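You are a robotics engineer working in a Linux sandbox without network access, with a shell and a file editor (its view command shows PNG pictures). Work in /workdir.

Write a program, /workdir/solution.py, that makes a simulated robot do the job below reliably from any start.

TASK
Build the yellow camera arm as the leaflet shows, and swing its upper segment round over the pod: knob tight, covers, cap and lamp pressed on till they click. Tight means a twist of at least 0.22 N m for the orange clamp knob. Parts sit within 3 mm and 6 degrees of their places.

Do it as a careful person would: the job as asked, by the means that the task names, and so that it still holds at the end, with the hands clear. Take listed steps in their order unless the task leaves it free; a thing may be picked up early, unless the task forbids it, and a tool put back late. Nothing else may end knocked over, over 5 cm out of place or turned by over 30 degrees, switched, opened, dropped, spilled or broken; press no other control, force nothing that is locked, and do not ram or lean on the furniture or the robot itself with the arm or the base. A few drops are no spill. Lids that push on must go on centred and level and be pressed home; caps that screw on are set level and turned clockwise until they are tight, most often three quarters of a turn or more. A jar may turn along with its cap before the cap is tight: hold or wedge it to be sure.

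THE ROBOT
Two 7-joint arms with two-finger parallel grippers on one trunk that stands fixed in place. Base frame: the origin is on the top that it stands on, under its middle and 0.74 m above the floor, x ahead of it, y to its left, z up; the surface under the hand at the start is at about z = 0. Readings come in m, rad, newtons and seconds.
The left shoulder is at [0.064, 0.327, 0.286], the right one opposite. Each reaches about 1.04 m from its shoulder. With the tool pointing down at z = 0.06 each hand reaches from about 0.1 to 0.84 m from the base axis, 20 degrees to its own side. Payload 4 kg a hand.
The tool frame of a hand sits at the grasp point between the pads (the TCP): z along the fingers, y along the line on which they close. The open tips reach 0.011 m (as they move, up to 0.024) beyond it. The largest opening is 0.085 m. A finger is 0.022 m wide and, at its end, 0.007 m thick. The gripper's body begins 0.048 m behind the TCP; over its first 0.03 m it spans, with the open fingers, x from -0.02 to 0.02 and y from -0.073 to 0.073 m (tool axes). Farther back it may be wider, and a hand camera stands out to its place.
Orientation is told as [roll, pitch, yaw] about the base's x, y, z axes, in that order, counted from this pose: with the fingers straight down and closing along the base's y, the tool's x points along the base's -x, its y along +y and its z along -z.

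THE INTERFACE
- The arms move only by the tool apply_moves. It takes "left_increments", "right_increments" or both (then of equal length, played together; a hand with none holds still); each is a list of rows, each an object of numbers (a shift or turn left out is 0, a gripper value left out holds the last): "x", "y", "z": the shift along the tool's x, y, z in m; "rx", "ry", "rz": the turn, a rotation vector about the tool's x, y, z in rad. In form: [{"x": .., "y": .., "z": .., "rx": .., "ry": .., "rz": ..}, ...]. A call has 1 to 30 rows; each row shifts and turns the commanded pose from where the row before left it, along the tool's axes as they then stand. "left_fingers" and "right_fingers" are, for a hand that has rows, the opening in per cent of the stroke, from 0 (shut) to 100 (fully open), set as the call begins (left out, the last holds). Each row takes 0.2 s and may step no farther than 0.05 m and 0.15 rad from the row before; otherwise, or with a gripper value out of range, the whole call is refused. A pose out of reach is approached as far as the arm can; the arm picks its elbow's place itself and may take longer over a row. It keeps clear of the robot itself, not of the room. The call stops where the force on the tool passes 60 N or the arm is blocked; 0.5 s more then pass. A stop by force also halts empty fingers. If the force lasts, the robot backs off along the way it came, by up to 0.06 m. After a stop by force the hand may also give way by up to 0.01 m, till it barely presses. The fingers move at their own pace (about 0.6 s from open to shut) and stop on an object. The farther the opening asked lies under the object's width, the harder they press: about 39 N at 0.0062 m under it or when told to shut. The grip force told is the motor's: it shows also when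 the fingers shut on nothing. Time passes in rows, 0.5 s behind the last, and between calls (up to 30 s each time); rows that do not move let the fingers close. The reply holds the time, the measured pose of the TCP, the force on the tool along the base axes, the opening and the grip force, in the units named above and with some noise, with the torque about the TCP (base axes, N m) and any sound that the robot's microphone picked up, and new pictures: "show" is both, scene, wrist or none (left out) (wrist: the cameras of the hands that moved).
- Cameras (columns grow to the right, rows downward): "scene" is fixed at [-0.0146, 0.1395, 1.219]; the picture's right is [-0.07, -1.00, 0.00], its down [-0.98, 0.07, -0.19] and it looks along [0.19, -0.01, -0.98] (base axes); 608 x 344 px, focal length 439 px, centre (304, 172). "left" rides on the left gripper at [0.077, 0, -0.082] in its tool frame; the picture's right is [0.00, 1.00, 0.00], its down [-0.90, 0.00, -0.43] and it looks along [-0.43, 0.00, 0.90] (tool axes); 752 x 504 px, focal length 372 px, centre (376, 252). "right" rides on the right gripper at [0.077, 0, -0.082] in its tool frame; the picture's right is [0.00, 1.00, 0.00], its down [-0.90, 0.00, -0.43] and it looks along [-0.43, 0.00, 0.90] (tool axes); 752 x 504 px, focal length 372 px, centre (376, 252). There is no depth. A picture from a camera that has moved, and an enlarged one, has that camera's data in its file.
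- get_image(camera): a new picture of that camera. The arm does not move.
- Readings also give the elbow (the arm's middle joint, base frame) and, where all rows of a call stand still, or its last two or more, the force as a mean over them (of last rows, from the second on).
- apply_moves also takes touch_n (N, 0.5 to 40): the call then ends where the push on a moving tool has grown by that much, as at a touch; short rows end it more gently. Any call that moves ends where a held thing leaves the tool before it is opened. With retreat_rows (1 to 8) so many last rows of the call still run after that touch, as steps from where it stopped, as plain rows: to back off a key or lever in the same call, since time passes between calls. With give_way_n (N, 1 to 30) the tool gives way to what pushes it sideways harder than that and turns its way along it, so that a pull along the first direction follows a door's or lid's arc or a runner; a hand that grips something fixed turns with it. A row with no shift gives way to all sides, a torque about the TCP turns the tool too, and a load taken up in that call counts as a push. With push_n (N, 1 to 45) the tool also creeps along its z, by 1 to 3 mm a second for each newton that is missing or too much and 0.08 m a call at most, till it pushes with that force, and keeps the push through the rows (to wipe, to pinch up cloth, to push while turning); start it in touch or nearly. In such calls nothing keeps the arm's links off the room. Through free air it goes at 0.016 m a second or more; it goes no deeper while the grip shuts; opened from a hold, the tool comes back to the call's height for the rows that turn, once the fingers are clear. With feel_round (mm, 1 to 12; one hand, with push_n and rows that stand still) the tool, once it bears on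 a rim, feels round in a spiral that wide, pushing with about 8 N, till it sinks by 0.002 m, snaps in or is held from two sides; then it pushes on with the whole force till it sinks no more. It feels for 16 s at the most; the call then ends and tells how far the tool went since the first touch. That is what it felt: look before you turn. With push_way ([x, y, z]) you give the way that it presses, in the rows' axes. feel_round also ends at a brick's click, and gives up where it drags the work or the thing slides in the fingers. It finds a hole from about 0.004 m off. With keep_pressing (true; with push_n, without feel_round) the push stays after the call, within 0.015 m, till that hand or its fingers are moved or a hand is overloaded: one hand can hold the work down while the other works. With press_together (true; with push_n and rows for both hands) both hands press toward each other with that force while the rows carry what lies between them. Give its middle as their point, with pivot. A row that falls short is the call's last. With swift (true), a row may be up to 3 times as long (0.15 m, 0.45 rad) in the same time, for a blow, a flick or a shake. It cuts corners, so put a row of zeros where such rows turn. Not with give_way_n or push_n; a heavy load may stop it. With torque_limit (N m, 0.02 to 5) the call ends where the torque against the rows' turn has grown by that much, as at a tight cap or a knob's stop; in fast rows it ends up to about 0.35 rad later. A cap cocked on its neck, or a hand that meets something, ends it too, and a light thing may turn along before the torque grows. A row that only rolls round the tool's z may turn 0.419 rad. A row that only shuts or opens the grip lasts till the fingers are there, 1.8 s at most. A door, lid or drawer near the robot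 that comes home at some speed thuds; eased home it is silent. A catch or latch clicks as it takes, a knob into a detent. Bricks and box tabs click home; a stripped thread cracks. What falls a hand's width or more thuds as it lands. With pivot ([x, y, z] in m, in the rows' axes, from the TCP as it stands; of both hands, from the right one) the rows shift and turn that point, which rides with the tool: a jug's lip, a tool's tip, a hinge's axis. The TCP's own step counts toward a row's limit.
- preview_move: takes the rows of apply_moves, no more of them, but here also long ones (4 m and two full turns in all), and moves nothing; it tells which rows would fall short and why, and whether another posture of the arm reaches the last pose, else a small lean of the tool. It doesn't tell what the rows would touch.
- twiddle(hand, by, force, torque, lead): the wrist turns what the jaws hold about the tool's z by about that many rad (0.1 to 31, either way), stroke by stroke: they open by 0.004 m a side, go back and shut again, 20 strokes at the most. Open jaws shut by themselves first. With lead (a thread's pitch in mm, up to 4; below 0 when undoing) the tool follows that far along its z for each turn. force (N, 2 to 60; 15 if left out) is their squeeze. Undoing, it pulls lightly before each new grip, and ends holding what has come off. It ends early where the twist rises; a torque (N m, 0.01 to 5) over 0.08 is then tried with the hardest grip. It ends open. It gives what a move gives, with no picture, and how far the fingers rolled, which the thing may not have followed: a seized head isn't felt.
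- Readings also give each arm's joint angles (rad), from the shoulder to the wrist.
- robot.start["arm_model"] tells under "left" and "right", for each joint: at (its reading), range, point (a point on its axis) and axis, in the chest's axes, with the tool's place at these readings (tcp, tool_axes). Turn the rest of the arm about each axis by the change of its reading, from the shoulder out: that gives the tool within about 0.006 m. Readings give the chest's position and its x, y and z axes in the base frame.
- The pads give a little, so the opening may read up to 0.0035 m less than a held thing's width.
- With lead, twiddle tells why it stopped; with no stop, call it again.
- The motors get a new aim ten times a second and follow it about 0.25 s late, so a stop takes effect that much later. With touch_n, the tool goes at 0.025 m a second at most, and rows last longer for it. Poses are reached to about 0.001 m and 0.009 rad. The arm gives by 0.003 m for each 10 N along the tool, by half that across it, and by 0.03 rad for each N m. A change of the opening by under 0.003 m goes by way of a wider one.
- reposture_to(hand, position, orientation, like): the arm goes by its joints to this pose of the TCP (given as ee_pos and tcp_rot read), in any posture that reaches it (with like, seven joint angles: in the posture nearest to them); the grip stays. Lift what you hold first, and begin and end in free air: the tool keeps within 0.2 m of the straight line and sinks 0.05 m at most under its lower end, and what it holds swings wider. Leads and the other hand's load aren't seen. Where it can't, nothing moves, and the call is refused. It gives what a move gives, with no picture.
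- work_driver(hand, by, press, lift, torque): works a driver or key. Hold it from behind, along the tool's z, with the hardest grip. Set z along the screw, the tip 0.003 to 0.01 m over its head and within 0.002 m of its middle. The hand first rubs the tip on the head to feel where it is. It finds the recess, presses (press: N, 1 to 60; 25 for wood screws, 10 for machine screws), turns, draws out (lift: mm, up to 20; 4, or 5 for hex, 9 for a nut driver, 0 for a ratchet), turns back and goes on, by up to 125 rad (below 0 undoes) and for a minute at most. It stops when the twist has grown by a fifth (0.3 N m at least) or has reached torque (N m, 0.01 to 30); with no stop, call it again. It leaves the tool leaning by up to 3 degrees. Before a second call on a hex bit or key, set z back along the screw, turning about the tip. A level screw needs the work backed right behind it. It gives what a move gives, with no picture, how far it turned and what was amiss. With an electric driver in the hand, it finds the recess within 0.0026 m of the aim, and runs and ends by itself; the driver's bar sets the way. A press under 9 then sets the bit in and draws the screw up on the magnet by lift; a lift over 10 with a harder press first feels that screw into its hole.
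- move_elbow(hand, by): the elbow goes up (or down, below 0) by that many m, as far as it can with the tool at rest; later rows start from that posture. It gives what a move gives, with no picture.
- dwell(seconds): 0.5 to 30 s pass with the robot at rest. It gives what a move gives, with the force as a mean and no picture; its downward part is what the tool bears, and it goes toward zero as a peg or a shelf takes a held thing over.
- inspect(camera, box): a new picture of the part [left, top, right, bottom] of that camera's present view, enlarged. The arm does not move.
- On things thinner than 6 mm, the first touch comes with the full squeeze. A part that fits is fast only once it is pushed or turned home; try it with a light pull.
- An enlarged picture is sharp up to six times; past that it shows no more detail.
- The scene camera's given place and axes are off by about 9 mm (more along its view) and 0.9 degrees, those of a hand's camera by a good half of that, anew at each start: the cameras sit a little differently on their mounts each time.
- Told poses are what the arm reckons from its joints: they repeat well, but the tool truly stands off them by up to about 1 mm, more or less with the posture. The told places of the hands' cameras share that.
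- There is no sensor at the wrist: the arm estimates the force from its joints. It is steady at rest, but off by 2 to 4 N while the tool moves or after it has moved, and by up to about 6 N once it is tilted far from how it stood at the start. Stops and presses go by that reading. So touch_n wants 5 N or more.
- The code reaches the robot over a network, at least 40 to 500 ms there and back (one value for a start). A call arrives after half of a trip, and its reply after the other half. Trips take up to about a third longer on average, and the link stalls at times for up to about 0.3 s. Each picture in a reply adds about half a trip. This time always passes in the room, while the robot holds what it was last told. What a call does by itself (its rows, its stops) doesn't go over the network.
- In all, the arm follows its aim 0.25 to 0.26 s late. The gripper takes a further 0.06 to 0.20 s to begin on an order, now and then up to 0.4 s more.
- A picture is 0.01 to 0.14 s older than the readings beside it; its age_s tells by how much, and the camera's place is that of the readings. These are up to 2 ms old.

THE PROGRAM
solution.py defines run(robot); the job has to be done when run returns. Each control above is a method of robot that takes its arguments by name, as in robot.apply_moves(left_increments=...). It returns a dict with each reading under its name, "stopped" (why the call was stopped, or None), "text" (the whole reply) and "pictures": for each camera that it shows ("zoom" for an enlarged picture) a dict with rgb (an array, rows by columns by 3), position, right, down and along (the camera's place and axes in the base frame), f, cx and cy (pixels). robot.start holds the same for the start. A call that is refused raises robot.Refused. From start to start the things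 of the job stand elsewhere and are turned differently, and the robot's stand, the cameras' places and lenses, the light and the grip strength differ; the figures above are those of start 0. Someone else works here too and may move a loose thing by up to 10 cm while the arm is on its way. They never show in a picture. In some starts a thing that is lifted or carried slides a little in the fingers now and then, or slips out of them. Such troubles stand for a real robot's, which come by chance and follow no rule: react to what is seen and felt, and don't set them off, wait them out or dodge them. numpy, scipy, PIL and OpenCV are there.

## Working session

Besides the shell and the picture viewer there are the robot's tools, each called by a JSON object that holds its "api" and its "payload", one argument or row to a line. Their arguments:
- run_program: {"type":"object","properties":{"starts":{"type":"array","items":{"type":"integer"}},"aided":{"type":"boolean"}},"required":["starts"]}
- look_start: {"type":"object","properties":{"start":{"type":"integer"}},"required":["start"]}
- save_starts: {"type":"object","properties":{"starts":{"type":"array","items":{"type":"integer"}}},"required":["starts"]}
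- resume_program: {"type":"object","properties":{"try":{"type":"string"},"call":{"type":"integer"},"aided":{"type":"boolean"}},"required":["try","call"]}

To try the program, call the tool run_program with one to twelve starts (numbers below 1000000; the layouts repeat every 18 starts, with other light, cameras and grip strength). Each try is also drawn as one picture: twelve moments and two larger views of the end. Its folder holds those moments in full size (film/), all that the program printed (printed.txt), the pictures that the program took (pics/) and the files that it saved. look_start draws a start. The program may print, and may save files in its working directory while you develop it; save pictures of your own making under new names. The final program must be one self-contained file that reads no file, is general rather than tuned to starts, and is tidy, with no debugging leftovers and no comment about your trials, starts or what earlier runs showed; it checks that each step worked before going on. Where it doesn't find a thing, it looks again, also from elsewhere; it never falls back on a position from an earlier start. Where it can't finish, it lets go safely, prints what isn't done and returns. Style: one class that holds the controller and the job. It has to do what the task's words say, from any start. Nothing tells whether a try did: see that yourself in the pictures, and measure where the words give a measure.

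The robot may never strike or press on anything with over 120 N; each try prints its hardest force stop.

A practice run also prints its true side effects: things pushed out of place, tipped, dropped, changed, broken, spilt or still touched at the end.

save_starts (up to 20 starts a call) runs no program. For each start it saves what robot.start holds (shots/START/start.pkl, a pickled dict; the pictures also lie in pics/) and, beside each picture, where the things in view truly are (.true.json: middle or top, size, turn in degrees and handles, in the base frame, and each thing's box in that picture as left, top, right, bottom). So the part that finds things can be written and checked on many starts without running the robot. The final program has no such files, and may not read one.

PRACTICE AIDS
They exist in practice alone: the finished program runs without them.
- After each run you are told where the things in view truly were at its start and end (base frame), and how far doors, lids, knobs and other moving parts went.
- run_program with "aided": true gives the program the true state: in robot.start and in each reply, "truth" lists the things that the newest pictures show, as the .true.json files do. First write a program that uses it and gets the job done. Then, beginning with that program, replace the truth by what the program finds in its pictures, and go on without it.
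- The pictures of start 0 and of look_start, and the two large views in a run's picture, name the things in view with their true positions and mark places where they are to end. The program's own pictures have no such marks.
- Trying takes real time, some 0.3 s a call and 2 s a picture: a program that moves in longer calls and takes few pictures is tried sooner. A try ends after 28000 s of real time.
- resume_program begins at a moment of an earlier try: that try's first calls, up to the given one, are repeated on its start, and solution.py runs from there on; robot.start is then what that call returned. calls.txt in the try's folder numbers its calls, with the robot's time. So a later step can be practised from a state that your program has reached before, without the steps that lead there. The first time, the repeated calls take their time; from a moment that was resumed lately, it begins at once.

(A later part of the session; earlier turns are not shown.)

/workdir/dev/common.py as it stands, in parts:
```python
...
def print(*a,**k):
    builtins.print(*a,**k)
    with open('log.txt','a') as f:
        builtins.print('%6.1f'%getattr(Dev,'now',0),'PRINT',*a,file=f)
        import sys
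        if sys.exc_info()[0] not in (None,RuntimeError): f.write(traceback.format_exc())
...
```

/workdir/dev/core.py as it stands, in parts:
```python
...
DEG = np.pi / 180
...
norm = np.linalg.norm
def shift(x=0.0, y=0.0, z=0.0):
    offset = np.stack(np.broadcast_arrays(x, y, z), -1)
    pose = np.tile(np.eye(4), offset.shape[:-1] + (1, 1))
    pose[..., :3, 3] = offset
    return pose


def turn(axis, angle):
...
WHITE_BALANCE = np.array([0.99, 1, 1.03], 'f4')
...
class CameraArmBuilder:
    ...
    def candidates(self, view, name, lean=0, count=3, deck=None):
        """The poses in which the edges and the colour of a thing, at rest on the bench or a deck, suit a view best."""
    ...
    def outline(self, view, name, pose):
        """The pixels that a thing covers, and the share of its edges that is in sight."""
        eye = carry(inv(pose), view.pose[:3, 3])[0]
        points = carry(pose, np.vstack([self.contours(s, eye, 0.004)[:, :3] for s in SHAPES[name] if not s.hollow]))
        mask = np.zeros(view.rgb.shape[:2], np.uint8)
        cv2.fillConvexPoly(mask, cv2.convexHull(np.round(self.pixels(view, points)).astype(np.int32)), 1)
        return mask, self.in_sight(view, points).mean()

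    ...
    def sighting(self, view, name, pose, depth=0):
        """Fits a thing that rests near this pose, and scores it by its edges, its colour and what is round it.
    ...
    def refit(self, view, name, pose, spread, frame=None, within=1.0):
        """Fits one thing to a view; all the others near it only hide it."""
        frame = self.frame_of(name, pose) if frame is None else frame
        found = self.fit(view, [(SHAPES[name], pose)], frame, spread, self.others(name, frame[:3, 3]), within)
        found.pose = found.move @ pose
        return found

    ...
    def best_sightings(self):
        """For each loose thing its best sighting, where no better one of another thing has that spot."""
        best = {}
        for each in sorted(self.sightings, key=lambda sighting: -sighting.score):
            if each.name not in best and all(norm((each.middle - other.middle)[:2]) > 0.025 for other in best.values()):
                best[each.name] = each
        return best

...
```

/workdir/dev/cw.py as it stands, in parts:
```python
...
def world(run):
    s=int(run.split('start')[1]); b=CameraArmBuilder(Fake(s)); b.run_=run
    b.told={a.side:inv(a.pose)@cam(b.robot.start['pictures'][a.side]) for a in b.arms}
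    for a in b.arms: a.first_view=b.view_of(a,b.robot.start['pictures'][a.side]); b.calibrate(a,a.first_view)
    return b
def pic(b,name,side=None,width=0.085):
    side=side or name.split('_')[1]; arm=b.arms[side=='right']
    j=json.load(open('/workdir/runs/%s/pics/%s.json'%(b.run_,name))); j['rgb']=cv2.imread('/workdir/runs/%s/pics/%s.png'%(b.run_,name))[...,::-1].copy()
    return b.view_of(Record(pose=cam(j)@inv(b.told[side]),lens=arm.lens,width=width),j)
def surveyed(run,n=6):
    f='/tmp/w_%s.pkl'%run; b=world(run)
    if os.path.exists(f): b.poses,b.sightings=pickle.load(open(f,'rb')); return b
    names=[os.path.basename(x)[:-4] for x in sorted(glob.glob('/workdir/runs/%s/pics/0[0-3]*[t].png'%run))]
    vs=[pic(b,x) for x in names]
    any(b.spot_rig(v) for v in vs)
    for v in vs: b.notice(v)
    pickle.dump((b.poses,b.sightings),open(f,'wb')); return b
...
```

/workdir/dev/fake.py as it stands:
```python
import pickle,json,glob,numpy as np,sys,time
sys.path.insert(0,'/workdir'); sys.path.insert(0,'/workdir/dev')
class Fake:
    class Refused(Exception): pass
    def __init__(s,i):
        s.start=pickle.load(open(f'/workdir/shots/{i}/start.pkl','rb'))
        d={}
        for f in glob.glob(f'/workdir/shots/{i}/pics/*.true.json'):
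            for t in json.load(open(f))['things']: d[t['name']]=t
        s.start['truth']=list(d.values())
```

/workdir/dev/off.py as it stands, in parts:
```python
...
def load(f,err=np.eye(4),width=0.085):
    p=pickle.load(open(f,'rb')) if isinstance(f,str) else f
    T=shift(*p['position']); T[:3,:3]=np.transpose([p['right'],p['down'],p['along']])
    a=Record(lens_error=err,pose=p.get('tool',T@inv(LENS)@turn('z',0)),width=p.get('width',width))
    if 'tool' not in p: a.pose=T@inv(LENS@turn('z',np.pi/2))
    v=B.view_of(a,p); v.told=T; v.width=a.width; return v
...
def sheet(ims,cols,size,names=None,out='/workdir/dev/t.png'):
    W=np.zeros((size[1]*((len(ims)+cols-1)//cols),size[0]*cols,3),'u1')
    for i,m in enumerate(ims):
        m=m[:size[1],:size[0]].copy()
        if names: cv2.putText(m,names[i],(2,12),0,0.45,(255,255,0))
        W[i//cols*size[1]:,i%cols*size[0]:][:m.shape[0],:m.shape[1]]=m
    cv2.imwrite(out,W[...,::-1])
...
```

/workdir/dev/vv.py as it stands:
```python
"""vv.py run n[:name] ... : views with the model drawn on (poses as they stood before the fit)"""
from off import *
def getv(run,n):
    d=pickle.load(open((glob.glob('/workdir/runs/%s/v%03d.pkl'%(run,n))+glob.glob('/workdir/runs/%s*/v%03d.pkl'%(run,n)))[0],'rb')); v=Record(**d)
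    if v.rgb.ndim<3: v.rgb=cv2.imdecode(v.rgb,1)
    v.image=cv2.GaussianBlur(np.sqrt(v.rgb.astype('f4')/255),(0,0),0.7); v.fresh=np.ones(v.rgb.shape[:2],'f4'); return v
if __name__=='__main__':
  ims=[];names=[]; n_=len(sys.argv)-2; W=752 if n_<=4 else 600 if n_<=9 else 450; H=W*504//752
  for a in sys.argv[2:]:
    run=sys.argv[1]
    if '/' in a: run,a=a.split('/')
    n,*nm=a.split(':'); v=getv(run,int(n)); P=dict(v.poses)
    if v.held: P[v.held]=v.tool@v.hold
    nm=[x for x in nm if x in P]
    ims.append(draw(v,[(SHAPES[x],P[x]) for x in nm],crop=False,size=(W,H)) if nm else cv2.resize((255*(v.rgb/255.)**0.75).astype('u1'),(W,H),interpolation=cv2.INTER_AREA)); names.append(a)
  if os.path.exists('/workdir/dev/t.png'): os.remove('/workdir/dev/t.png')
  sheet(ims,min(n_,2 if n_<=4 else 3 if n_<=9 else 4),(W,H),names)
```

```bash
cd /workdir/dev; cat > /tmp/t5.py <<'EOF'
import sys; sys.path.insert(0,'/workdir/dev')
from cw import *
b=surveyed('043_start227')
print({n:round(e.score,2) for n,e in b.best_sightings().items()})
P=shift(0.557,0.433,0)@turn('z',124*DEG); ims=[];names=[]
for f in sorted(glob.glob('/workdir/runs/043_start227/pics/*t.png')):
    n=os.path.basename(f)[:-4]; v=pic(b,n)
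    mask,shown=b.outline(v,'long',P)
    if shown<0.9: continue
    mask=cv2.erode(mask,np.ones((5,5),'u1'))
    hsv=cv2.cvtColor(v.image*WHITE_BALANCE,cv2.COLOR_RGB2HSV)
    ring=cv2.dilate(mask,np.ones((31,31),'u1'))-cv2.dilate(mask,np.ones((19,19),'u1'))
    s=b.sighting(v,'long',P); c=b.candidates(v,'long')
    print(n,np.median(hsv[mask>0],0),np.percentile(hsv[mask>0][:,1],[10,90]),'mat',np.median(hsv[ring>0],0),'score %.2f col %.2f'%(s.score,s.colour),[round(norm((x-P)[:3,3])*1000) for x in c], np.median(v.rgb[mask>0],0))
EOF
python3 /tmp/t5.py
```

```text
{'pod': np.float64(0.96), 'short': np.float64(0.93), 'camera': np.float64(0.93), 'holder': np.float64(0.89), 'cap': np.float64(0.81), 'lamp': np.float64(0.8), 'knob': np.float64(0.77), 'pin': np.float64(0.73), 'arm': np.float64(0.72), 'sleeve': np.float64(0.69), 'ring': np.float64(0.69), 'washer': np.float64(0.52)}
000_left [197.29   0.11   0.33] [0.1  0.18] mat [207.33   0.27   0.59] score 0.00 col 0.00 [107, 378, 454] [22. 25. 25.]
007_left [196.44   0.1    0.36] [0.09 0.14] mat [207.42   0.26   0.61] score 0.05 col 0.07 [129, 307, 279] [27. 31. 31.]
033_left [199.82   0.11   0.37] [0.1  0.13] mat [207.49   0.26   0.59] score 0.00 col 0.00 [126, 220, 251] [28. 32. 33.]
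037_left [196.72   0.11   0.34] [0.1  0.17] mat [207.38   0.27   0.58] score 0.00 col 0.00 [319, 261, 186] [24. 28. 28.]
041_left [200.33   0.11   0.39] [0.1  0.12] mat [207.55   0.26   0.62] score 0.00 col 0.00 [119, 273, 278] [31. 36. 36.]
068_left [198.24   0.11   0.36] [0.1  0.16] mat [207.51   0.27   0.61] score 0.01 col 0.02 [119, 136, 283] [27. 31. 31.]
072_left [197.67   0.11   0.35] [0.1  0.18] mat [207.36   0.28   0.59] score 0.00 col 0.00 [320, 146, 186] [25. 29. 29.]
230_left [197.58   0.11   0.35] [0.1  0.28] mat [207.39   0.27   0.61] score 0.02 col 0.03 [429, 148, 466] [25. 29. 29.]
407_left [199.84   0.11   0.36] [0.1  0.14] mat [207.39   0.26   0.57] score 0.00 col 0.00 [365, 403, 348] [26. 30. 30.]
429_left [202.93   0.11   0.41] [0.11 0.13] mat [207.59   0.25   0.61] score 0.00 col 0.00 [190, 117, 265] [35. 40. 41.]
465_left [197.57   0.1    0.36] [0.1  0.12] mat [207.44   0.26   0.61] score 0.00 col 0.01 [418, 448, 345] [28. 32. 32.]
491_left [198.43   0.1    0.37] [0.1  0.16] mat [207.4    0.26   0.6 ] score 0.00 col 0.00 [332, 117, 303] [28. 33. 33.]
```

```bash
cd /workdir/dev; ls ../shots | tr '\n' ' '; python3 -c "
import json;d=json.load(open('/workdir/shots/227/pics/000_scene.true.json'));print(d if isinstance(d,dict) and 0 else str(d)[:700])"
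cat > /tmp/t6.py <<'EOF'
import sys; sys.path.insert(0,'/workdir/dev')
from cw import *
NAMES={'bronze thrust ring':'ring','yellow jointed arm':'arm','red locating pin':'pin','test pod':'pod','thick washer':'washer','nylon sleeve':'sleeve','round camera':'camera','orange clamp knob':'knob','long cable cover':'long','short cable cover':'short','grey elbow cap':'cap','green signal lamp':'lamp','parts holder':'holder'}
out=[]
runs=[os.path.basename(r) for r in sorted(glob.glob('/workdir/runs/028_*')+glob.glob('/workdir/runs/039_*')+glob.glob('/workdir/runs/043_*'))][int(sys.argv[1])::2]
for run in runs:
    s=int(run.split('start')[1])
    if not os.path.exists('/workdir/shots/%d'%s): continue
    b=world(run); T=json.load(open('/workdir/shots/%d/pics/000_scene.true.json'%s)); T=T['things'] if isinstance(T,dict) else T
    for f in sorted(glob.glob('/workdir/runs/%s/pics/0[0-2]*t.png'%run)):
        n=os.path.basename(f)[:-4]; v=pic(b,n); rec=dict(s=s,n=n,side=n.split('_')[1])
        hsv=cv2.cvtColor(v.image,cv2.COLOR_RGB2HSV); m=(abs(hsv[...,0]-208)<30)&(hsv[...,1]>0.1)&(hsv[...,1]<0.35)&(hsv[...,2]>0.3)
        rec['share']=m.mean(); rec['mat']=np.median(v.image[m],0) if m.any() else None
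        for t in T:
            nm=NAMES.get(t['name'])
            if nm in (None,'arm','pin'): continue
            c=t.get('centre') or t.get('middle'); P=shift(c[0],c[1],0)@turn('z',t.get('turn',t.get('yaw',0))*DEG)
            mask,shown=b.outline(v,nm,P)
            if shown<0.95: continue
            sg=b.sighting(v,nm,P); f_=b.refit(v,nm,sg.pose,(0.002,0.002,0,0,0,0.02))
            if f_.support<0.6: continue
            mask=b.outline(v,nm,f_.pose)[0]; rec[nm]=v.image[mask>0]
        out.append(rec)
pickle.dump(out,open('/tmp/col%s.pkl'%sys.argv[1],'wb'))
EOF
python3 /tmp/t6.py 0 & python3 /tmp/t6.py 1; wait
```

```text
0 1 10 11 12 13 14 15 16 17 2 212 213 214 218 219 221 224 225 226 227 228 229 230 231 232 233 234 235 3 4 5 6 7 8 9 {'time_s': 0.0, 'things': [{'name': 'bronze thrust ring', 'centre': [0.209, 0.093, 0.004], 'size': [0.05, 0.05, 0.008], 'yaw': 166.0, 'tilt': 0, 'foot_top_z': [0.0, 0.008], 'box': [243, 202, 263, 223]}, {'name': 'yellow jointed arm', 'centre': [0.136, -0.139, 0.025], 'size': [0.263, 0.051, 0.05], 'yaw': -78.0, 'tilt': 0, 'foot_top_z': [0.0, 0.05], 'box': [277, 256, 382, 287]}, {'name': 'red locating pin', 'centre': [0.563, 0.259, 0.007], 'size': [0.018, 0.018, 0.064], 'yaw': 149.0, 'tilt': 84, 'foot_top_z': [-0.006, 0.021]}, {'name': 'test pod', 'centre': [0.38, -0.229, 0.022], 'size': [0.05, 0.05, 0.045], 'yaw': 56.0, 'tilt': 0, 'foot_top_z': [0.0, 0.045], 'box': [387, 178, 408, 199]}, {'na
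```

```bash
cd /workdir/dev; cat > /tmp/t7.py <<'EOF'
import pickle,numpy as np,cv2,collections
np.set_printoptions(precision=3,suppress=True,linewidth=170)
R=pickle.load(open('/tmp/col0.pkl','rb'))+pickle.load(open('/tmp/col1.pkl','rb'))
G=collections.defaultdict(list)
for r in R: G[r['s'],r['side']].append(r)
ch=lambda c:np.log([c[0]/c[1],c[2]/c[1]])
for k in sorted(G):
    rs=[r for r in G[k] if r['share']>0.1]
    m=np.array([ch(r['mat']) for r in rs]); s='%s mat %s sd %s v%.2f n%d'%(k,m.mean(0),m.std(0),np.mean([r['mat'][1] for r in rs]),len(rs))
    for nm in ('long','short','washer','cap'):
        c=[ch(np.median(r[nm],0))-m.mean(0) for r in G[k] if nm in r]
        if c: s+=' %s %s'%(nm[:2],np.mean(c,0))
    print(s)
EOF
python3 /tmp/t7.py
```

```text
(212, 'left') mat [-0.096  0.057] sd [0.005 0.002] v0.53 n5 lo [ 0.102 -0.082] wa [ 0.099 -0.081]
(212, 'right') mat [-0.089  0.057] sd [0.004 0.003] v0.54 n2 sh [ 0.098 -0.084] wa [ 0.093 -0.058] ca [ 0.103 -0.116]
(213, 'left') mat [-0.108  0.071] sd [0.003 0.002] v0.61 n6 lo [ 0.1   -0.094] sh [ 0.099 -0.08 ] wa [ 0.095 -0.079] ca [ 0.103 -0.108]
(213, 'right') mat [-0.114  0.07 ] sd [0. 0.] v0.55 n1 sh [ 0.1   -0.086]
(214, 'left') mat [-0.103  0.072] sd [0.005 0.003] v0.53 n4 lo [ 0.096 -0.09 ] wa [ 0.099 -0.077]
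(214, 'right') mat [-0.103  0.053] sd [0.005 0.003] v0.55 n3
(218, 'left') mat [-0.086  0.051] sd [0.003 0.002] v0.54 n5 lo [ 0.103 -0.085] sh [ 0.111 -0.119] wa [ 0.098 -0.075] ca [ 0.106 -0.11 ]
(218, 'right') mat [-0.101  0.065] sd [0.008 0.004] v0.52 n2 sh [ 0.105 -0.103] ca [ 0.107 -0.109]
(219, 'left') mat [-0.08   0.059] sd [0.005 0.002] v0.58 n4 lo [ 0.096 -0.078] sh [ 0.097 -0.081] wa [ 0.094 -0.078]
(219, 'right') mat [-0.101  0.071] sd [0.006 0.003] v0.57 n3 sh [ 0.093 -0.073] ca [ 0.103 -0.116]
(221, 'left') mat [-0.085  0.038] sd [0.002 0.001] v0.60 n4 lo [ 0.094 -0.076] sh [ 0.089 -0.077] wa [ 0.086 -0.055] ca [ 0.101 -0.107]
(221, 'right') mat [-0.081  0.051] sd [0.006 0.003] v0.57 n2
(224, 'left') mat [-0.099  0.051] sd [0.003 0.002] v0.55 n5 lo [ 0.097 -0.081] sh [ 0.106 -0.106] wa [ 0.102 -0.063] ca [ 0.107 -0.118]
(224, 'right') mat [-0.109  0.065] sd [0. 0.] v0.54 n1 ca [ 0.112 -0.117]
(225, 'left') mat [-0.074  0.05 ] sd [0.001 0.001] v0.61 n5 lo [ 0.099 -0.079] sh [ 0.104 -0.085] wa [ 0.081 -0.06 ] ca [ 0.102 -0.107]
(225, 'right') mat [-0.091  0.056] sd [0.003 0.001] v0.57 n3 sh [ 0.106 -0.105] wa [ 0.097 -0.096] ca [ 0.102 -0.109]
(226, 'left') mat [-0.097  0.068] sd [0.003 0.002] v0.56 n6 lo [ 0.097 -0.069] sh [ 0.099 -0.077] wa [ 0.101 -0.103] ca [ 0.105 -0.113]
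(226, 'right') mat [-0.088  0.057] sd [0. 0.] v0.53 n1 wa [ 0.103 -0.104] ca [ 0.109 -0.119]
(227, 'left') mat [-0.163  0.099] sd [0.006 0.002] v0.56 n4 lo [ 0.086 -0.096] wa [ 0.104 -0.081] ca [ 0.111 -0.117]
(227, 'right') mat [-0.088  0.063] sd [0.005 0.003] v0.53 n3 sh [ 0.099 -0.082] ca [ 0.103 -0.112]
(228, 'left') mat [-0.09   0.059] sd [0.003 0.001] v0.58 n5 lo [ 0.096 -0.077] sh [ 0.098 -0.078] wa [ 0.096 -0.081] ca [ 0.104 -0.116]
(228, 'right') mat [-0.111  0.068] sd [0.006 0.003] v0.54 n2 ca [ 0.103 -0.111]
(229, 'left') mat nan sd nan vnan n0 lo [nan nan] sh [nan nan] wa [nan nan] ca [nan nan]
(229, 'right') mat [-0.085  0.046] sd [0.002 0.001] v0.58 n4 sh [ 0.098 -0.092] ca [ 0.104 -0.114]
(230, 'left') mat [-0.089  0.053] sd [0.004 0.001] v0.60 n4 lo [ 0.096 -0.075] wa [ 0.095 -0.077]
(230, 'right') mat [-0.09   0.054] sd [0.005 0.003] v0.59 n3 sh [ 0.096 -0.078] ca [ 0.104 -0.114]
(231, 'left') mat [-0.089  0.043] sd [0.004 0.002] v0.55 n7 lo [ 0.098 -0.084] sh [ 0.098 -0.088] wa [ 0.096 -0.076] ca [ 0.104 -0.11 ]
(231, 'right') mat [-0.091  0.049] sd [0. 0.] v0.48 n1
(232, 'left') mat [-0.099  0.056] sd [0.004 0.002] v0.57 n5 lo [ 0.093 -0.084] wa [ 0.093 -0.076]
(232, 'right') mat [-0.076  0.051] sd [0.004 0.003] v0.50 n2 sh [ 0.104 -0.074] wa [ 0.095 -0.094]
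(233, 'left') mat [-0.089  0.056] sd [0.004 0.002] v0.55 n6 lo [ 0.103 -0.08 ] sh [ 0.107 -0.102] wa [ 0.098 -0.077] ca [ 0.107 -0.115]
(233, 'right') mat [-0.1    0.066] sd [0. 0.] v0.53 n1 sh [ 0.106 -0.096]
(234, 'left') mat [-0.082  0.053] sd [0.003 0.001] v0.57 n4 lo [ 0.103 -0.084] sh [ 0.096 -0.073] wa [ 0.104 -0.111] ca [ 0.103 -0.108]
(234, 'right') mat [-0.116  0.069] sd [0.008 0.005] v0.57 n3
(235, 'left') mat [-0.083  0.054] sd [0.003 0.002] v0.56 n6 lo [ 0.109 -0.106] sh [ 0.099 -0.086] wa [ 0.095 -0.084] ca [ 0.107 -0.117]
(235, 'right') mat [-0.085  0.058] sd [0. 0.] v0.52 n1 ca [ 0.115 -0.123]/tmp/t7.py:9: RuntimeWarning: Mean of empty slice.
  m=np.array([ch(r['mat']) for r in rs]); s='%s mat %s sd %s v%.2f n%d'%(k,m.mean(0),m.std(0),np.mean([r['mat'][1] for r in rs]),len(rs))
numpy/_core/_methods.py:144: RuntimeWarning: invalid value encountered in scalar divide
  ret = ret.dtype.type(ret / rcount)
numpy/_core/_methods.py:222: RuntimeWarning: Degrees of freedom <= 0 for slice
  ret = _var(a, axis=axis, dtype=dtype, out=out, ddof=ddof,
numpy/_core/_methods.py:180: RuntimeWarning: invalid value encountered in divide
  arrmean = um.true_divide(arrmean, div, out=arrmean,
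numpy/_core/_methods.py:214: RuntimeWarning: invalid value encountered in scalar divide
  ret = ret.dtype.type(ret / rcount)
numpy/_core/fromnumeric.py:3860: RuntimeWarning: Mean of empty slice.
  return _methods._mean(a, axis=axis, dtype=dtype,
/tmp/t7.py:11: RuntimeWarning: Mean of empty slice.
  c=[ch(np.median(r[nm],0))-m.mean(0) for r in G[k] if nm in r]
```

```bash
cd /workdir/dev; cat > /tmp/t8.py <<'EOF'
import sys; sys.path.insert(0,'/workdir/dev')
from off import *
np.set_printoptions(precision=3)
ch=lambda c:np.log([c[0]/c[1],c[2]/c[1]])
ims=[];nm=[];rows=[]
for run in sorted(glob.glob('/workdir/runs/028_*')+glob.glob('/workdir/runs/039_*')+glob.glob('/workdir/runs/043_*')+glob.glob('/workdir/runs/0[0-3]*_start1??')):
  for side in('left','right'):
    fs=sorted(glob.glob(run+'/pics/0[0-3]*_%s.png'%side))
    if not fs: continue
    rgb=cv2.imread(fs[0])[...,::-1]; im=cv2.GaussianBlur(np.sqrt(rgb.astype('f4')/255),(0,0),0.7)
    reg=np.concatenate([im[450:500,50:130].reshape(-1,3),im[450:500,620:700].reshape(-1,3)])
    g=reg.mean(0); 
    I=np.concatenate([cv2.GaussianBlur(np.sqrt(cv2.imread(f)[...,::-1].astype('f4')/255),(0,0),0.7)[::4,::4].reshape(-1,3) for f in fs])
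    c=np.log(I[:,[0,2]]/(I[:,1:2]+1e-3)+1e-3)-ch(g); d=c[:,1]-c[:,0]; m=(d>0.1)&(d<0.3)&(I[:,1]>0.3)
    c0=np.log(im[...,[0,2]]/(im[...,1:2]+1e-3)+1e-3)-ch(g); d0=c0[...,1]-c0[...,0]; m0=(d0>0.1)&(d0<0.3)&(im[...,1]>0.3)
    mat=ch(np.median(I[m],0)); rows.append([*mat,*(ch(g)-mat),m0.mean(),*(ch(np.median(im[m0],0))-mat)])
    if abs(mat-(-0.094,0.058)).max()>0.025: print(run[-12:],side,np.array(rows[-1]),g); ims.append(cv2.resize(rgb,(376,252))); nm.append(run[-3:]+side)
rows=np.array(rows); print(len(rows),'\n',np.median(rows,0),'\n',rows.std(0),'\n',rows.min(0),'\n',rows.max(0))
sheet(ims,4,(376,252),nm)
EOF
python3 /tmp/t8.py
```

```text
025_start117 left [-0.066  0.026  0.102 -0.106  0.233 -0.007 -0.   ] [0.331 0.319 0.295]
025_start119 left [-0.067  0.042  0.111 -0.1    0.434 -0.005  0.001] [0.367 0.351 0.332]
026_start126 right [-0.044  0.049  0.105 -0.097  0.437 -0.01   0.005] [0.395 0.371 0.354]
026_start131 right [-0.122  0.082  0.085 -0.081  0.174 -0.007  0.004] [0.261 0.271 0.271]
026_start136 left [-0.064  0.03   0.106 -0.101  0.39  -0.006  0.002] [0.381 0.365 0.34 ]
026_start138 right [-0.085  0.029  0.105 -0.107  0.458 -0.004  0.001] [0.311 0.305 0.282]
028_start200 right [-0.119  0.076  0.087 -0.081  0.293 -0.005  0.002] [0.289 0.299 0.297]
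028_start205 left [-0.069  0.043  0.109 -0.101  0.421 -0.007  0.003] [0.352 0.339 0.319]
028_start208 left [-0.068  0.042  0.106 -0.092  0.408 -0.008  0.003] [0.357 0.343 0.327]
028_start210 right [ 0.099 -0.047  0.128 -0.141  0.446  0.    -0.001] [0.52  0.414 0.343]
039_start216 left [-0.099  0.024  0.1   -0.112  0.41  -0.011  0.004] [0.325 0.325 0.298]
039_start222 left [-0.056  0.032  0.11  -0.106  0.434 -0.008  0.004] [0.361 0.342 0.318]
043_start225 left [-0.069  0.046  0.105 -0.112  0.271 -0.005 -0.003] [0.289 0.279 0.261]
043_start227 left [-0.163  0.098  0.084 -0.081  0.456 -0.011  0.004] [0.296 0.321 0.326]
043_start229 left [-0.027  0.012  0.11  -0.119  0.249 -0.003  0.001] [0.468 0.43  0.387]
116 
 [-0.091  0.055  0.105 -0.099  0.352 -0.006  0.002] 
 [0.024 0.016 0.007 0.01  0.081 0.003 0.002] 
 [-0.163 -0.047  0.084 -0.141  0.159 -0.016 -0.003] 
 [ 0.099  0.098  0.128 -0.081  0.523  0.     0.01 ]
```

View /workdir/dev/t.png

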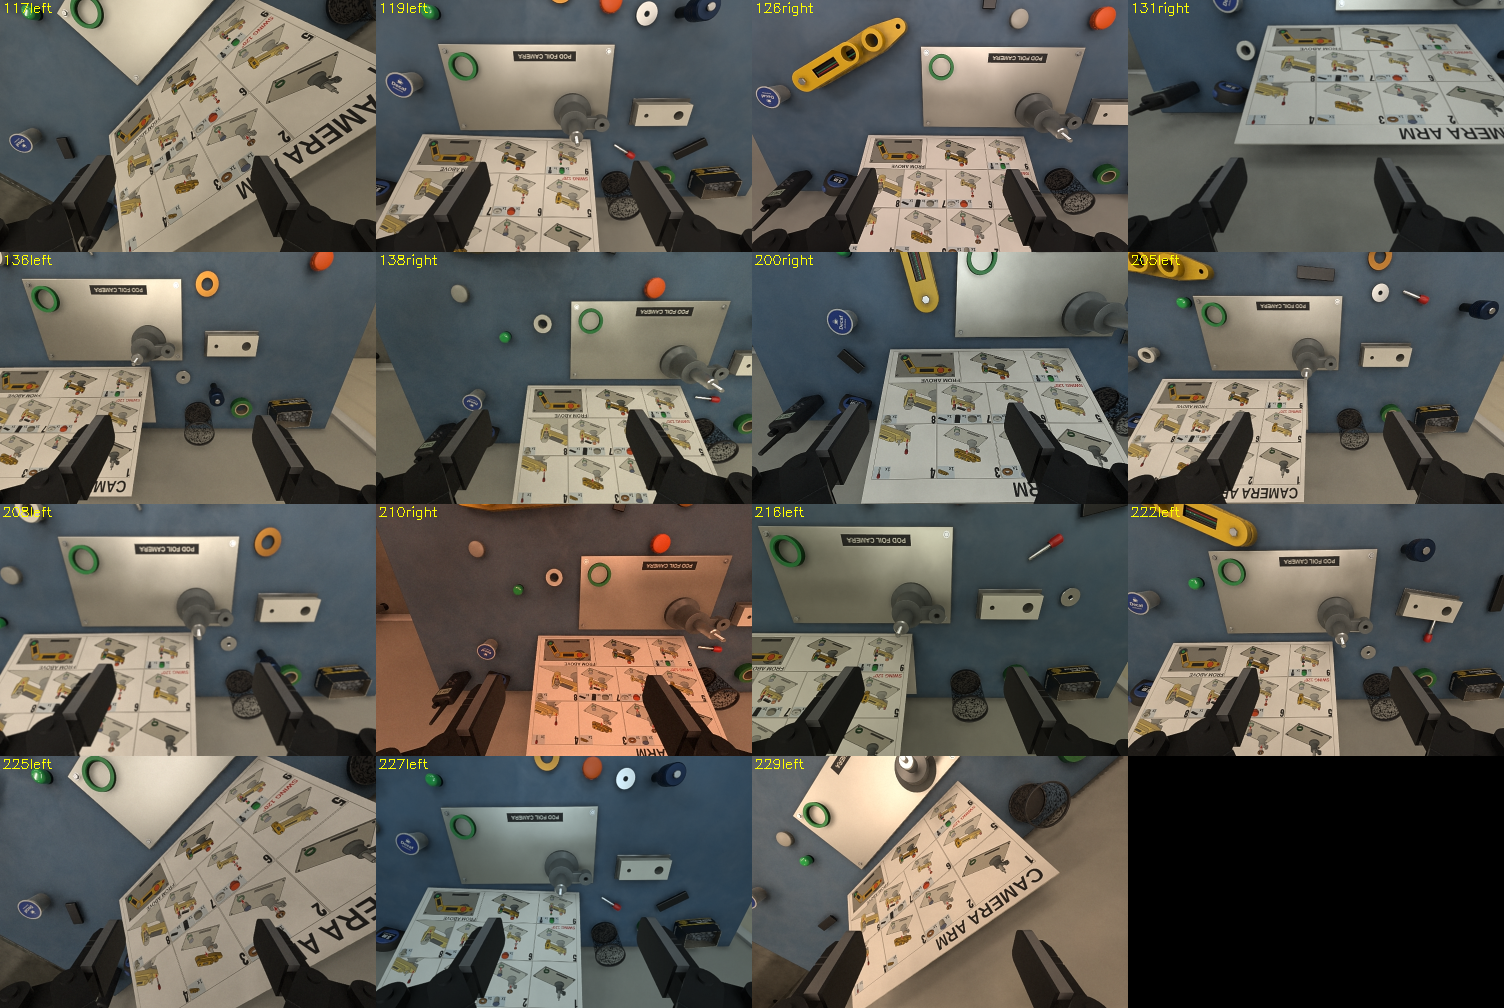

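```bash
cd /workdir/dev; cat > /tmp/t9.py <<'EOF'
import sys; sys.path.insert(0,'/workdir/dev')
from off import *
np.set_printoptions(precision=3)
ch=lambda c:np.log([c[0]/c[1],c[2]/c[1]])
rows=[];names=[]
for run in sorted(glob.glob('/workdir/runs/028_*')+glob.glob('/workdir/runs/039_*')+glob.glob('/workdir/runs/043_*')+glob.glob('/workdir/runs/0[0-3]*_start1??')):
  for side in('left','right'):
    fs=sorted(glob.glob(run+'/pics/0[0-3]*_%s.png'%side))
    if not fs: continue
    ims=[cv2.GaussianBlur(np.sqrt(cv2.imread(f)[...,::-1].astype('f4')/255),(0,0),0.7) for f in fs]; im=ims[0]
    g=np.concatenate([im[450:500,50:130].reshape(-1,3),im[450:500,620:700].reshape(-1,3)]).mean(0)
    ms=[]
    for im in ims:
        c0=np.log(im[...,[0,2]]/(im[...,1:2]+1e-3)+1e-3)-ch(g); d0=c0[...,1]-c0[...,0]; m0=(d0>0.1)&(d0<0.3)&(im[...,1]>0.3); ms.append(np.median(im[m0],0))
    rows.append([g,ms[0],np.mean(ms[1:] or ms,0)]); names.append(run[-3:]+side)
R=np.array(rows,float)
for c in (0,0.055,0.1,0.2,0.4):
    L=np.log(R**2+c)/2; C=L[...,[0,2]]-L[...,1:2]; d=C[:,0]-C[:,1]; print(c,d.mean(0),d.std(0),d.min(0),d.max(0),'corr',np.corrcoef(d[:,0],C[:,1,0])[0,1])
print('mat G first',np.percentile(R[:,1,1],[0,5,50,95,100]),'later',np.percentile(R[:,2,1],[0,5,50,95,100]),'ratio',np.percentile(R[:,1,1]/R[:,2,1],[0,5,50,95,100]))
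print('finger G',np.percentile(R[:,0,1],[0,5,50,95,100])); print(np.median(R[:,0]/R[:,0,1:2],0),np.median(R[:,1]/R[:,1,1:2],0),np.median(R[:,1],0),np.median(R[:,0],0))
o=np.argsort(R[:,2,1]); print([(names[i],round(R[i,2,1],2),round(R[i,1,1],2)) for i in [*o[:5],*o[-5:]]])
EOF
python3 /tmp/t9.py; cat /tmp/t7.py >/dev/null
```

```text
0 [ 0.111 -0.103] [0.006 0.009] [ 0.091 -0.14 ] [ 0.128 -0.083] corr 0.494750958606099
0.055 [ 0.089 -0.077] [0.003 0.006] [ 0.081 -0.096] [ 0.098 -0.068] corr 0.18447489874414172
0.1 [ 0.077 -0.066] [0.003 0.006] [ 0.071 -0.087] [ 0.087 -0.056] corr -0.08102196107785738
0.2 [ 0.06 -0.05] [0.003 0.006] [ 0.053 -0.072] [ 0.071 -0.039] corr -0.3337748725762551
0.4 [ 0.041 -0.034] [0.003 0.005] [ 0.035 -0.054] [ 0.051 -0.025] corr -0.47247052389547783
mat G first [0.463 0.491 0.536 0.582 0.609] later [0.478 0.512 0.567 0.607 0.627] ratio [0.865 0.884 0.953 1.009 1.03 ]
finger G [0.214 0.251 0.319 0.469 0.611]
[1.013 1.    0.957] [0.907 1.    1.059] [0.484 0.536 0.572] [0.32  0.319 0.304]
[('231right', np.float64(0.48), np.float64(0.48)), ('125right', np.float64(0.49), np.float64(0.49)), ('207right', np.float64(0.5), np.float64(0.5)), ('215right', np.float64(0.5), np.float64(0.5)), ('128right', np.float64(0.5), np.float64(0.46)), ('222left', np.float64(0.61), np.float64(0.55)), ('225left', np.float64(0.62), np.float64(0.57)), ('140left', np.float64(0.62), np.float64(0.56)), ('221left', np.float64(0.62), np.float64(0.55)), ('121left', np.float64(0.63), np.float64(0.6))]
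```

{"api": "save_starts", "payload": {
  "starts": [200,201,202,203,204,205,206,207,208,209,210,211,215,216,217,220,222,223]
}}

```text
shots/200: start.pkl, pics/000_scene.true.json, pics/000_right.true.json, pics/000_left.true.json
shots/201: start.pkl, pics/000_scene.true.json, pics/000_right.true.json, pics/000_left.true.json
shots/202: start.pkl, pics/000_scene.true.json, pics/000_right.true.json, pics/000_left.true.json
shots/203: start.pkl, pics/000_scene.true.json, pics/000_right.true.json, pics/000_left.true.json
shots/204: start.pkl, pics/000_scene.true.json, pics/000_right.true.json, pics/000_left.true.json
shots/205: start.pkl, pics/000_scene.true.json, pics/000_right.true.json, pics/000_left.true.json
shots/206: start.pkl, pics/000_scene.true.json, pics/000_right.true.json, pics/000_left.true.json
shots/207: start.pkl, pics/000_scene.true.json, pics/000_right.true.json, pics/000_left.true.json
shots/208: start.pkl, pics/000_scene.true.json, pics/000_right.true.json, pics/000_left.true.json
shots/209: start.pkl, pics/000_scene.true.json, pics/000_right.true.json, pics/000_left.true.json
shots/210: start.pkl, pics/000_scene.true.json, pics/000_right.true.json, pics/000_left.true.json
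shots/211: start.pkl, pics/000_scene.true.json, pics/000_right.true.json, pics/000_left.true.json
shots/215: start.pkl, pics/000_scene.true.json, pics/000_right.true.json, pics/000_left.true.json
shots/216: start.pkl, pics/000_scene.true.json, pics/000_right.true.json, pics/000_left.true.json
shots/217: start.pkl, pics/000_scene.true.json, pics/000_right.true.json, pics/000_left.true.json
shots/220: start.pkl, pics/000_scene.true.json, pics/000_right.true.json, pics/000_left.true.json
shots/222: start.pkl, pics/000_scene.true.json, pics/000_right.true.json, pics/000_left.true.json
shots/223: start.pkl, pics/000_scene.true.json, pics/000_right.true.json, pics/000_left.true.json
```

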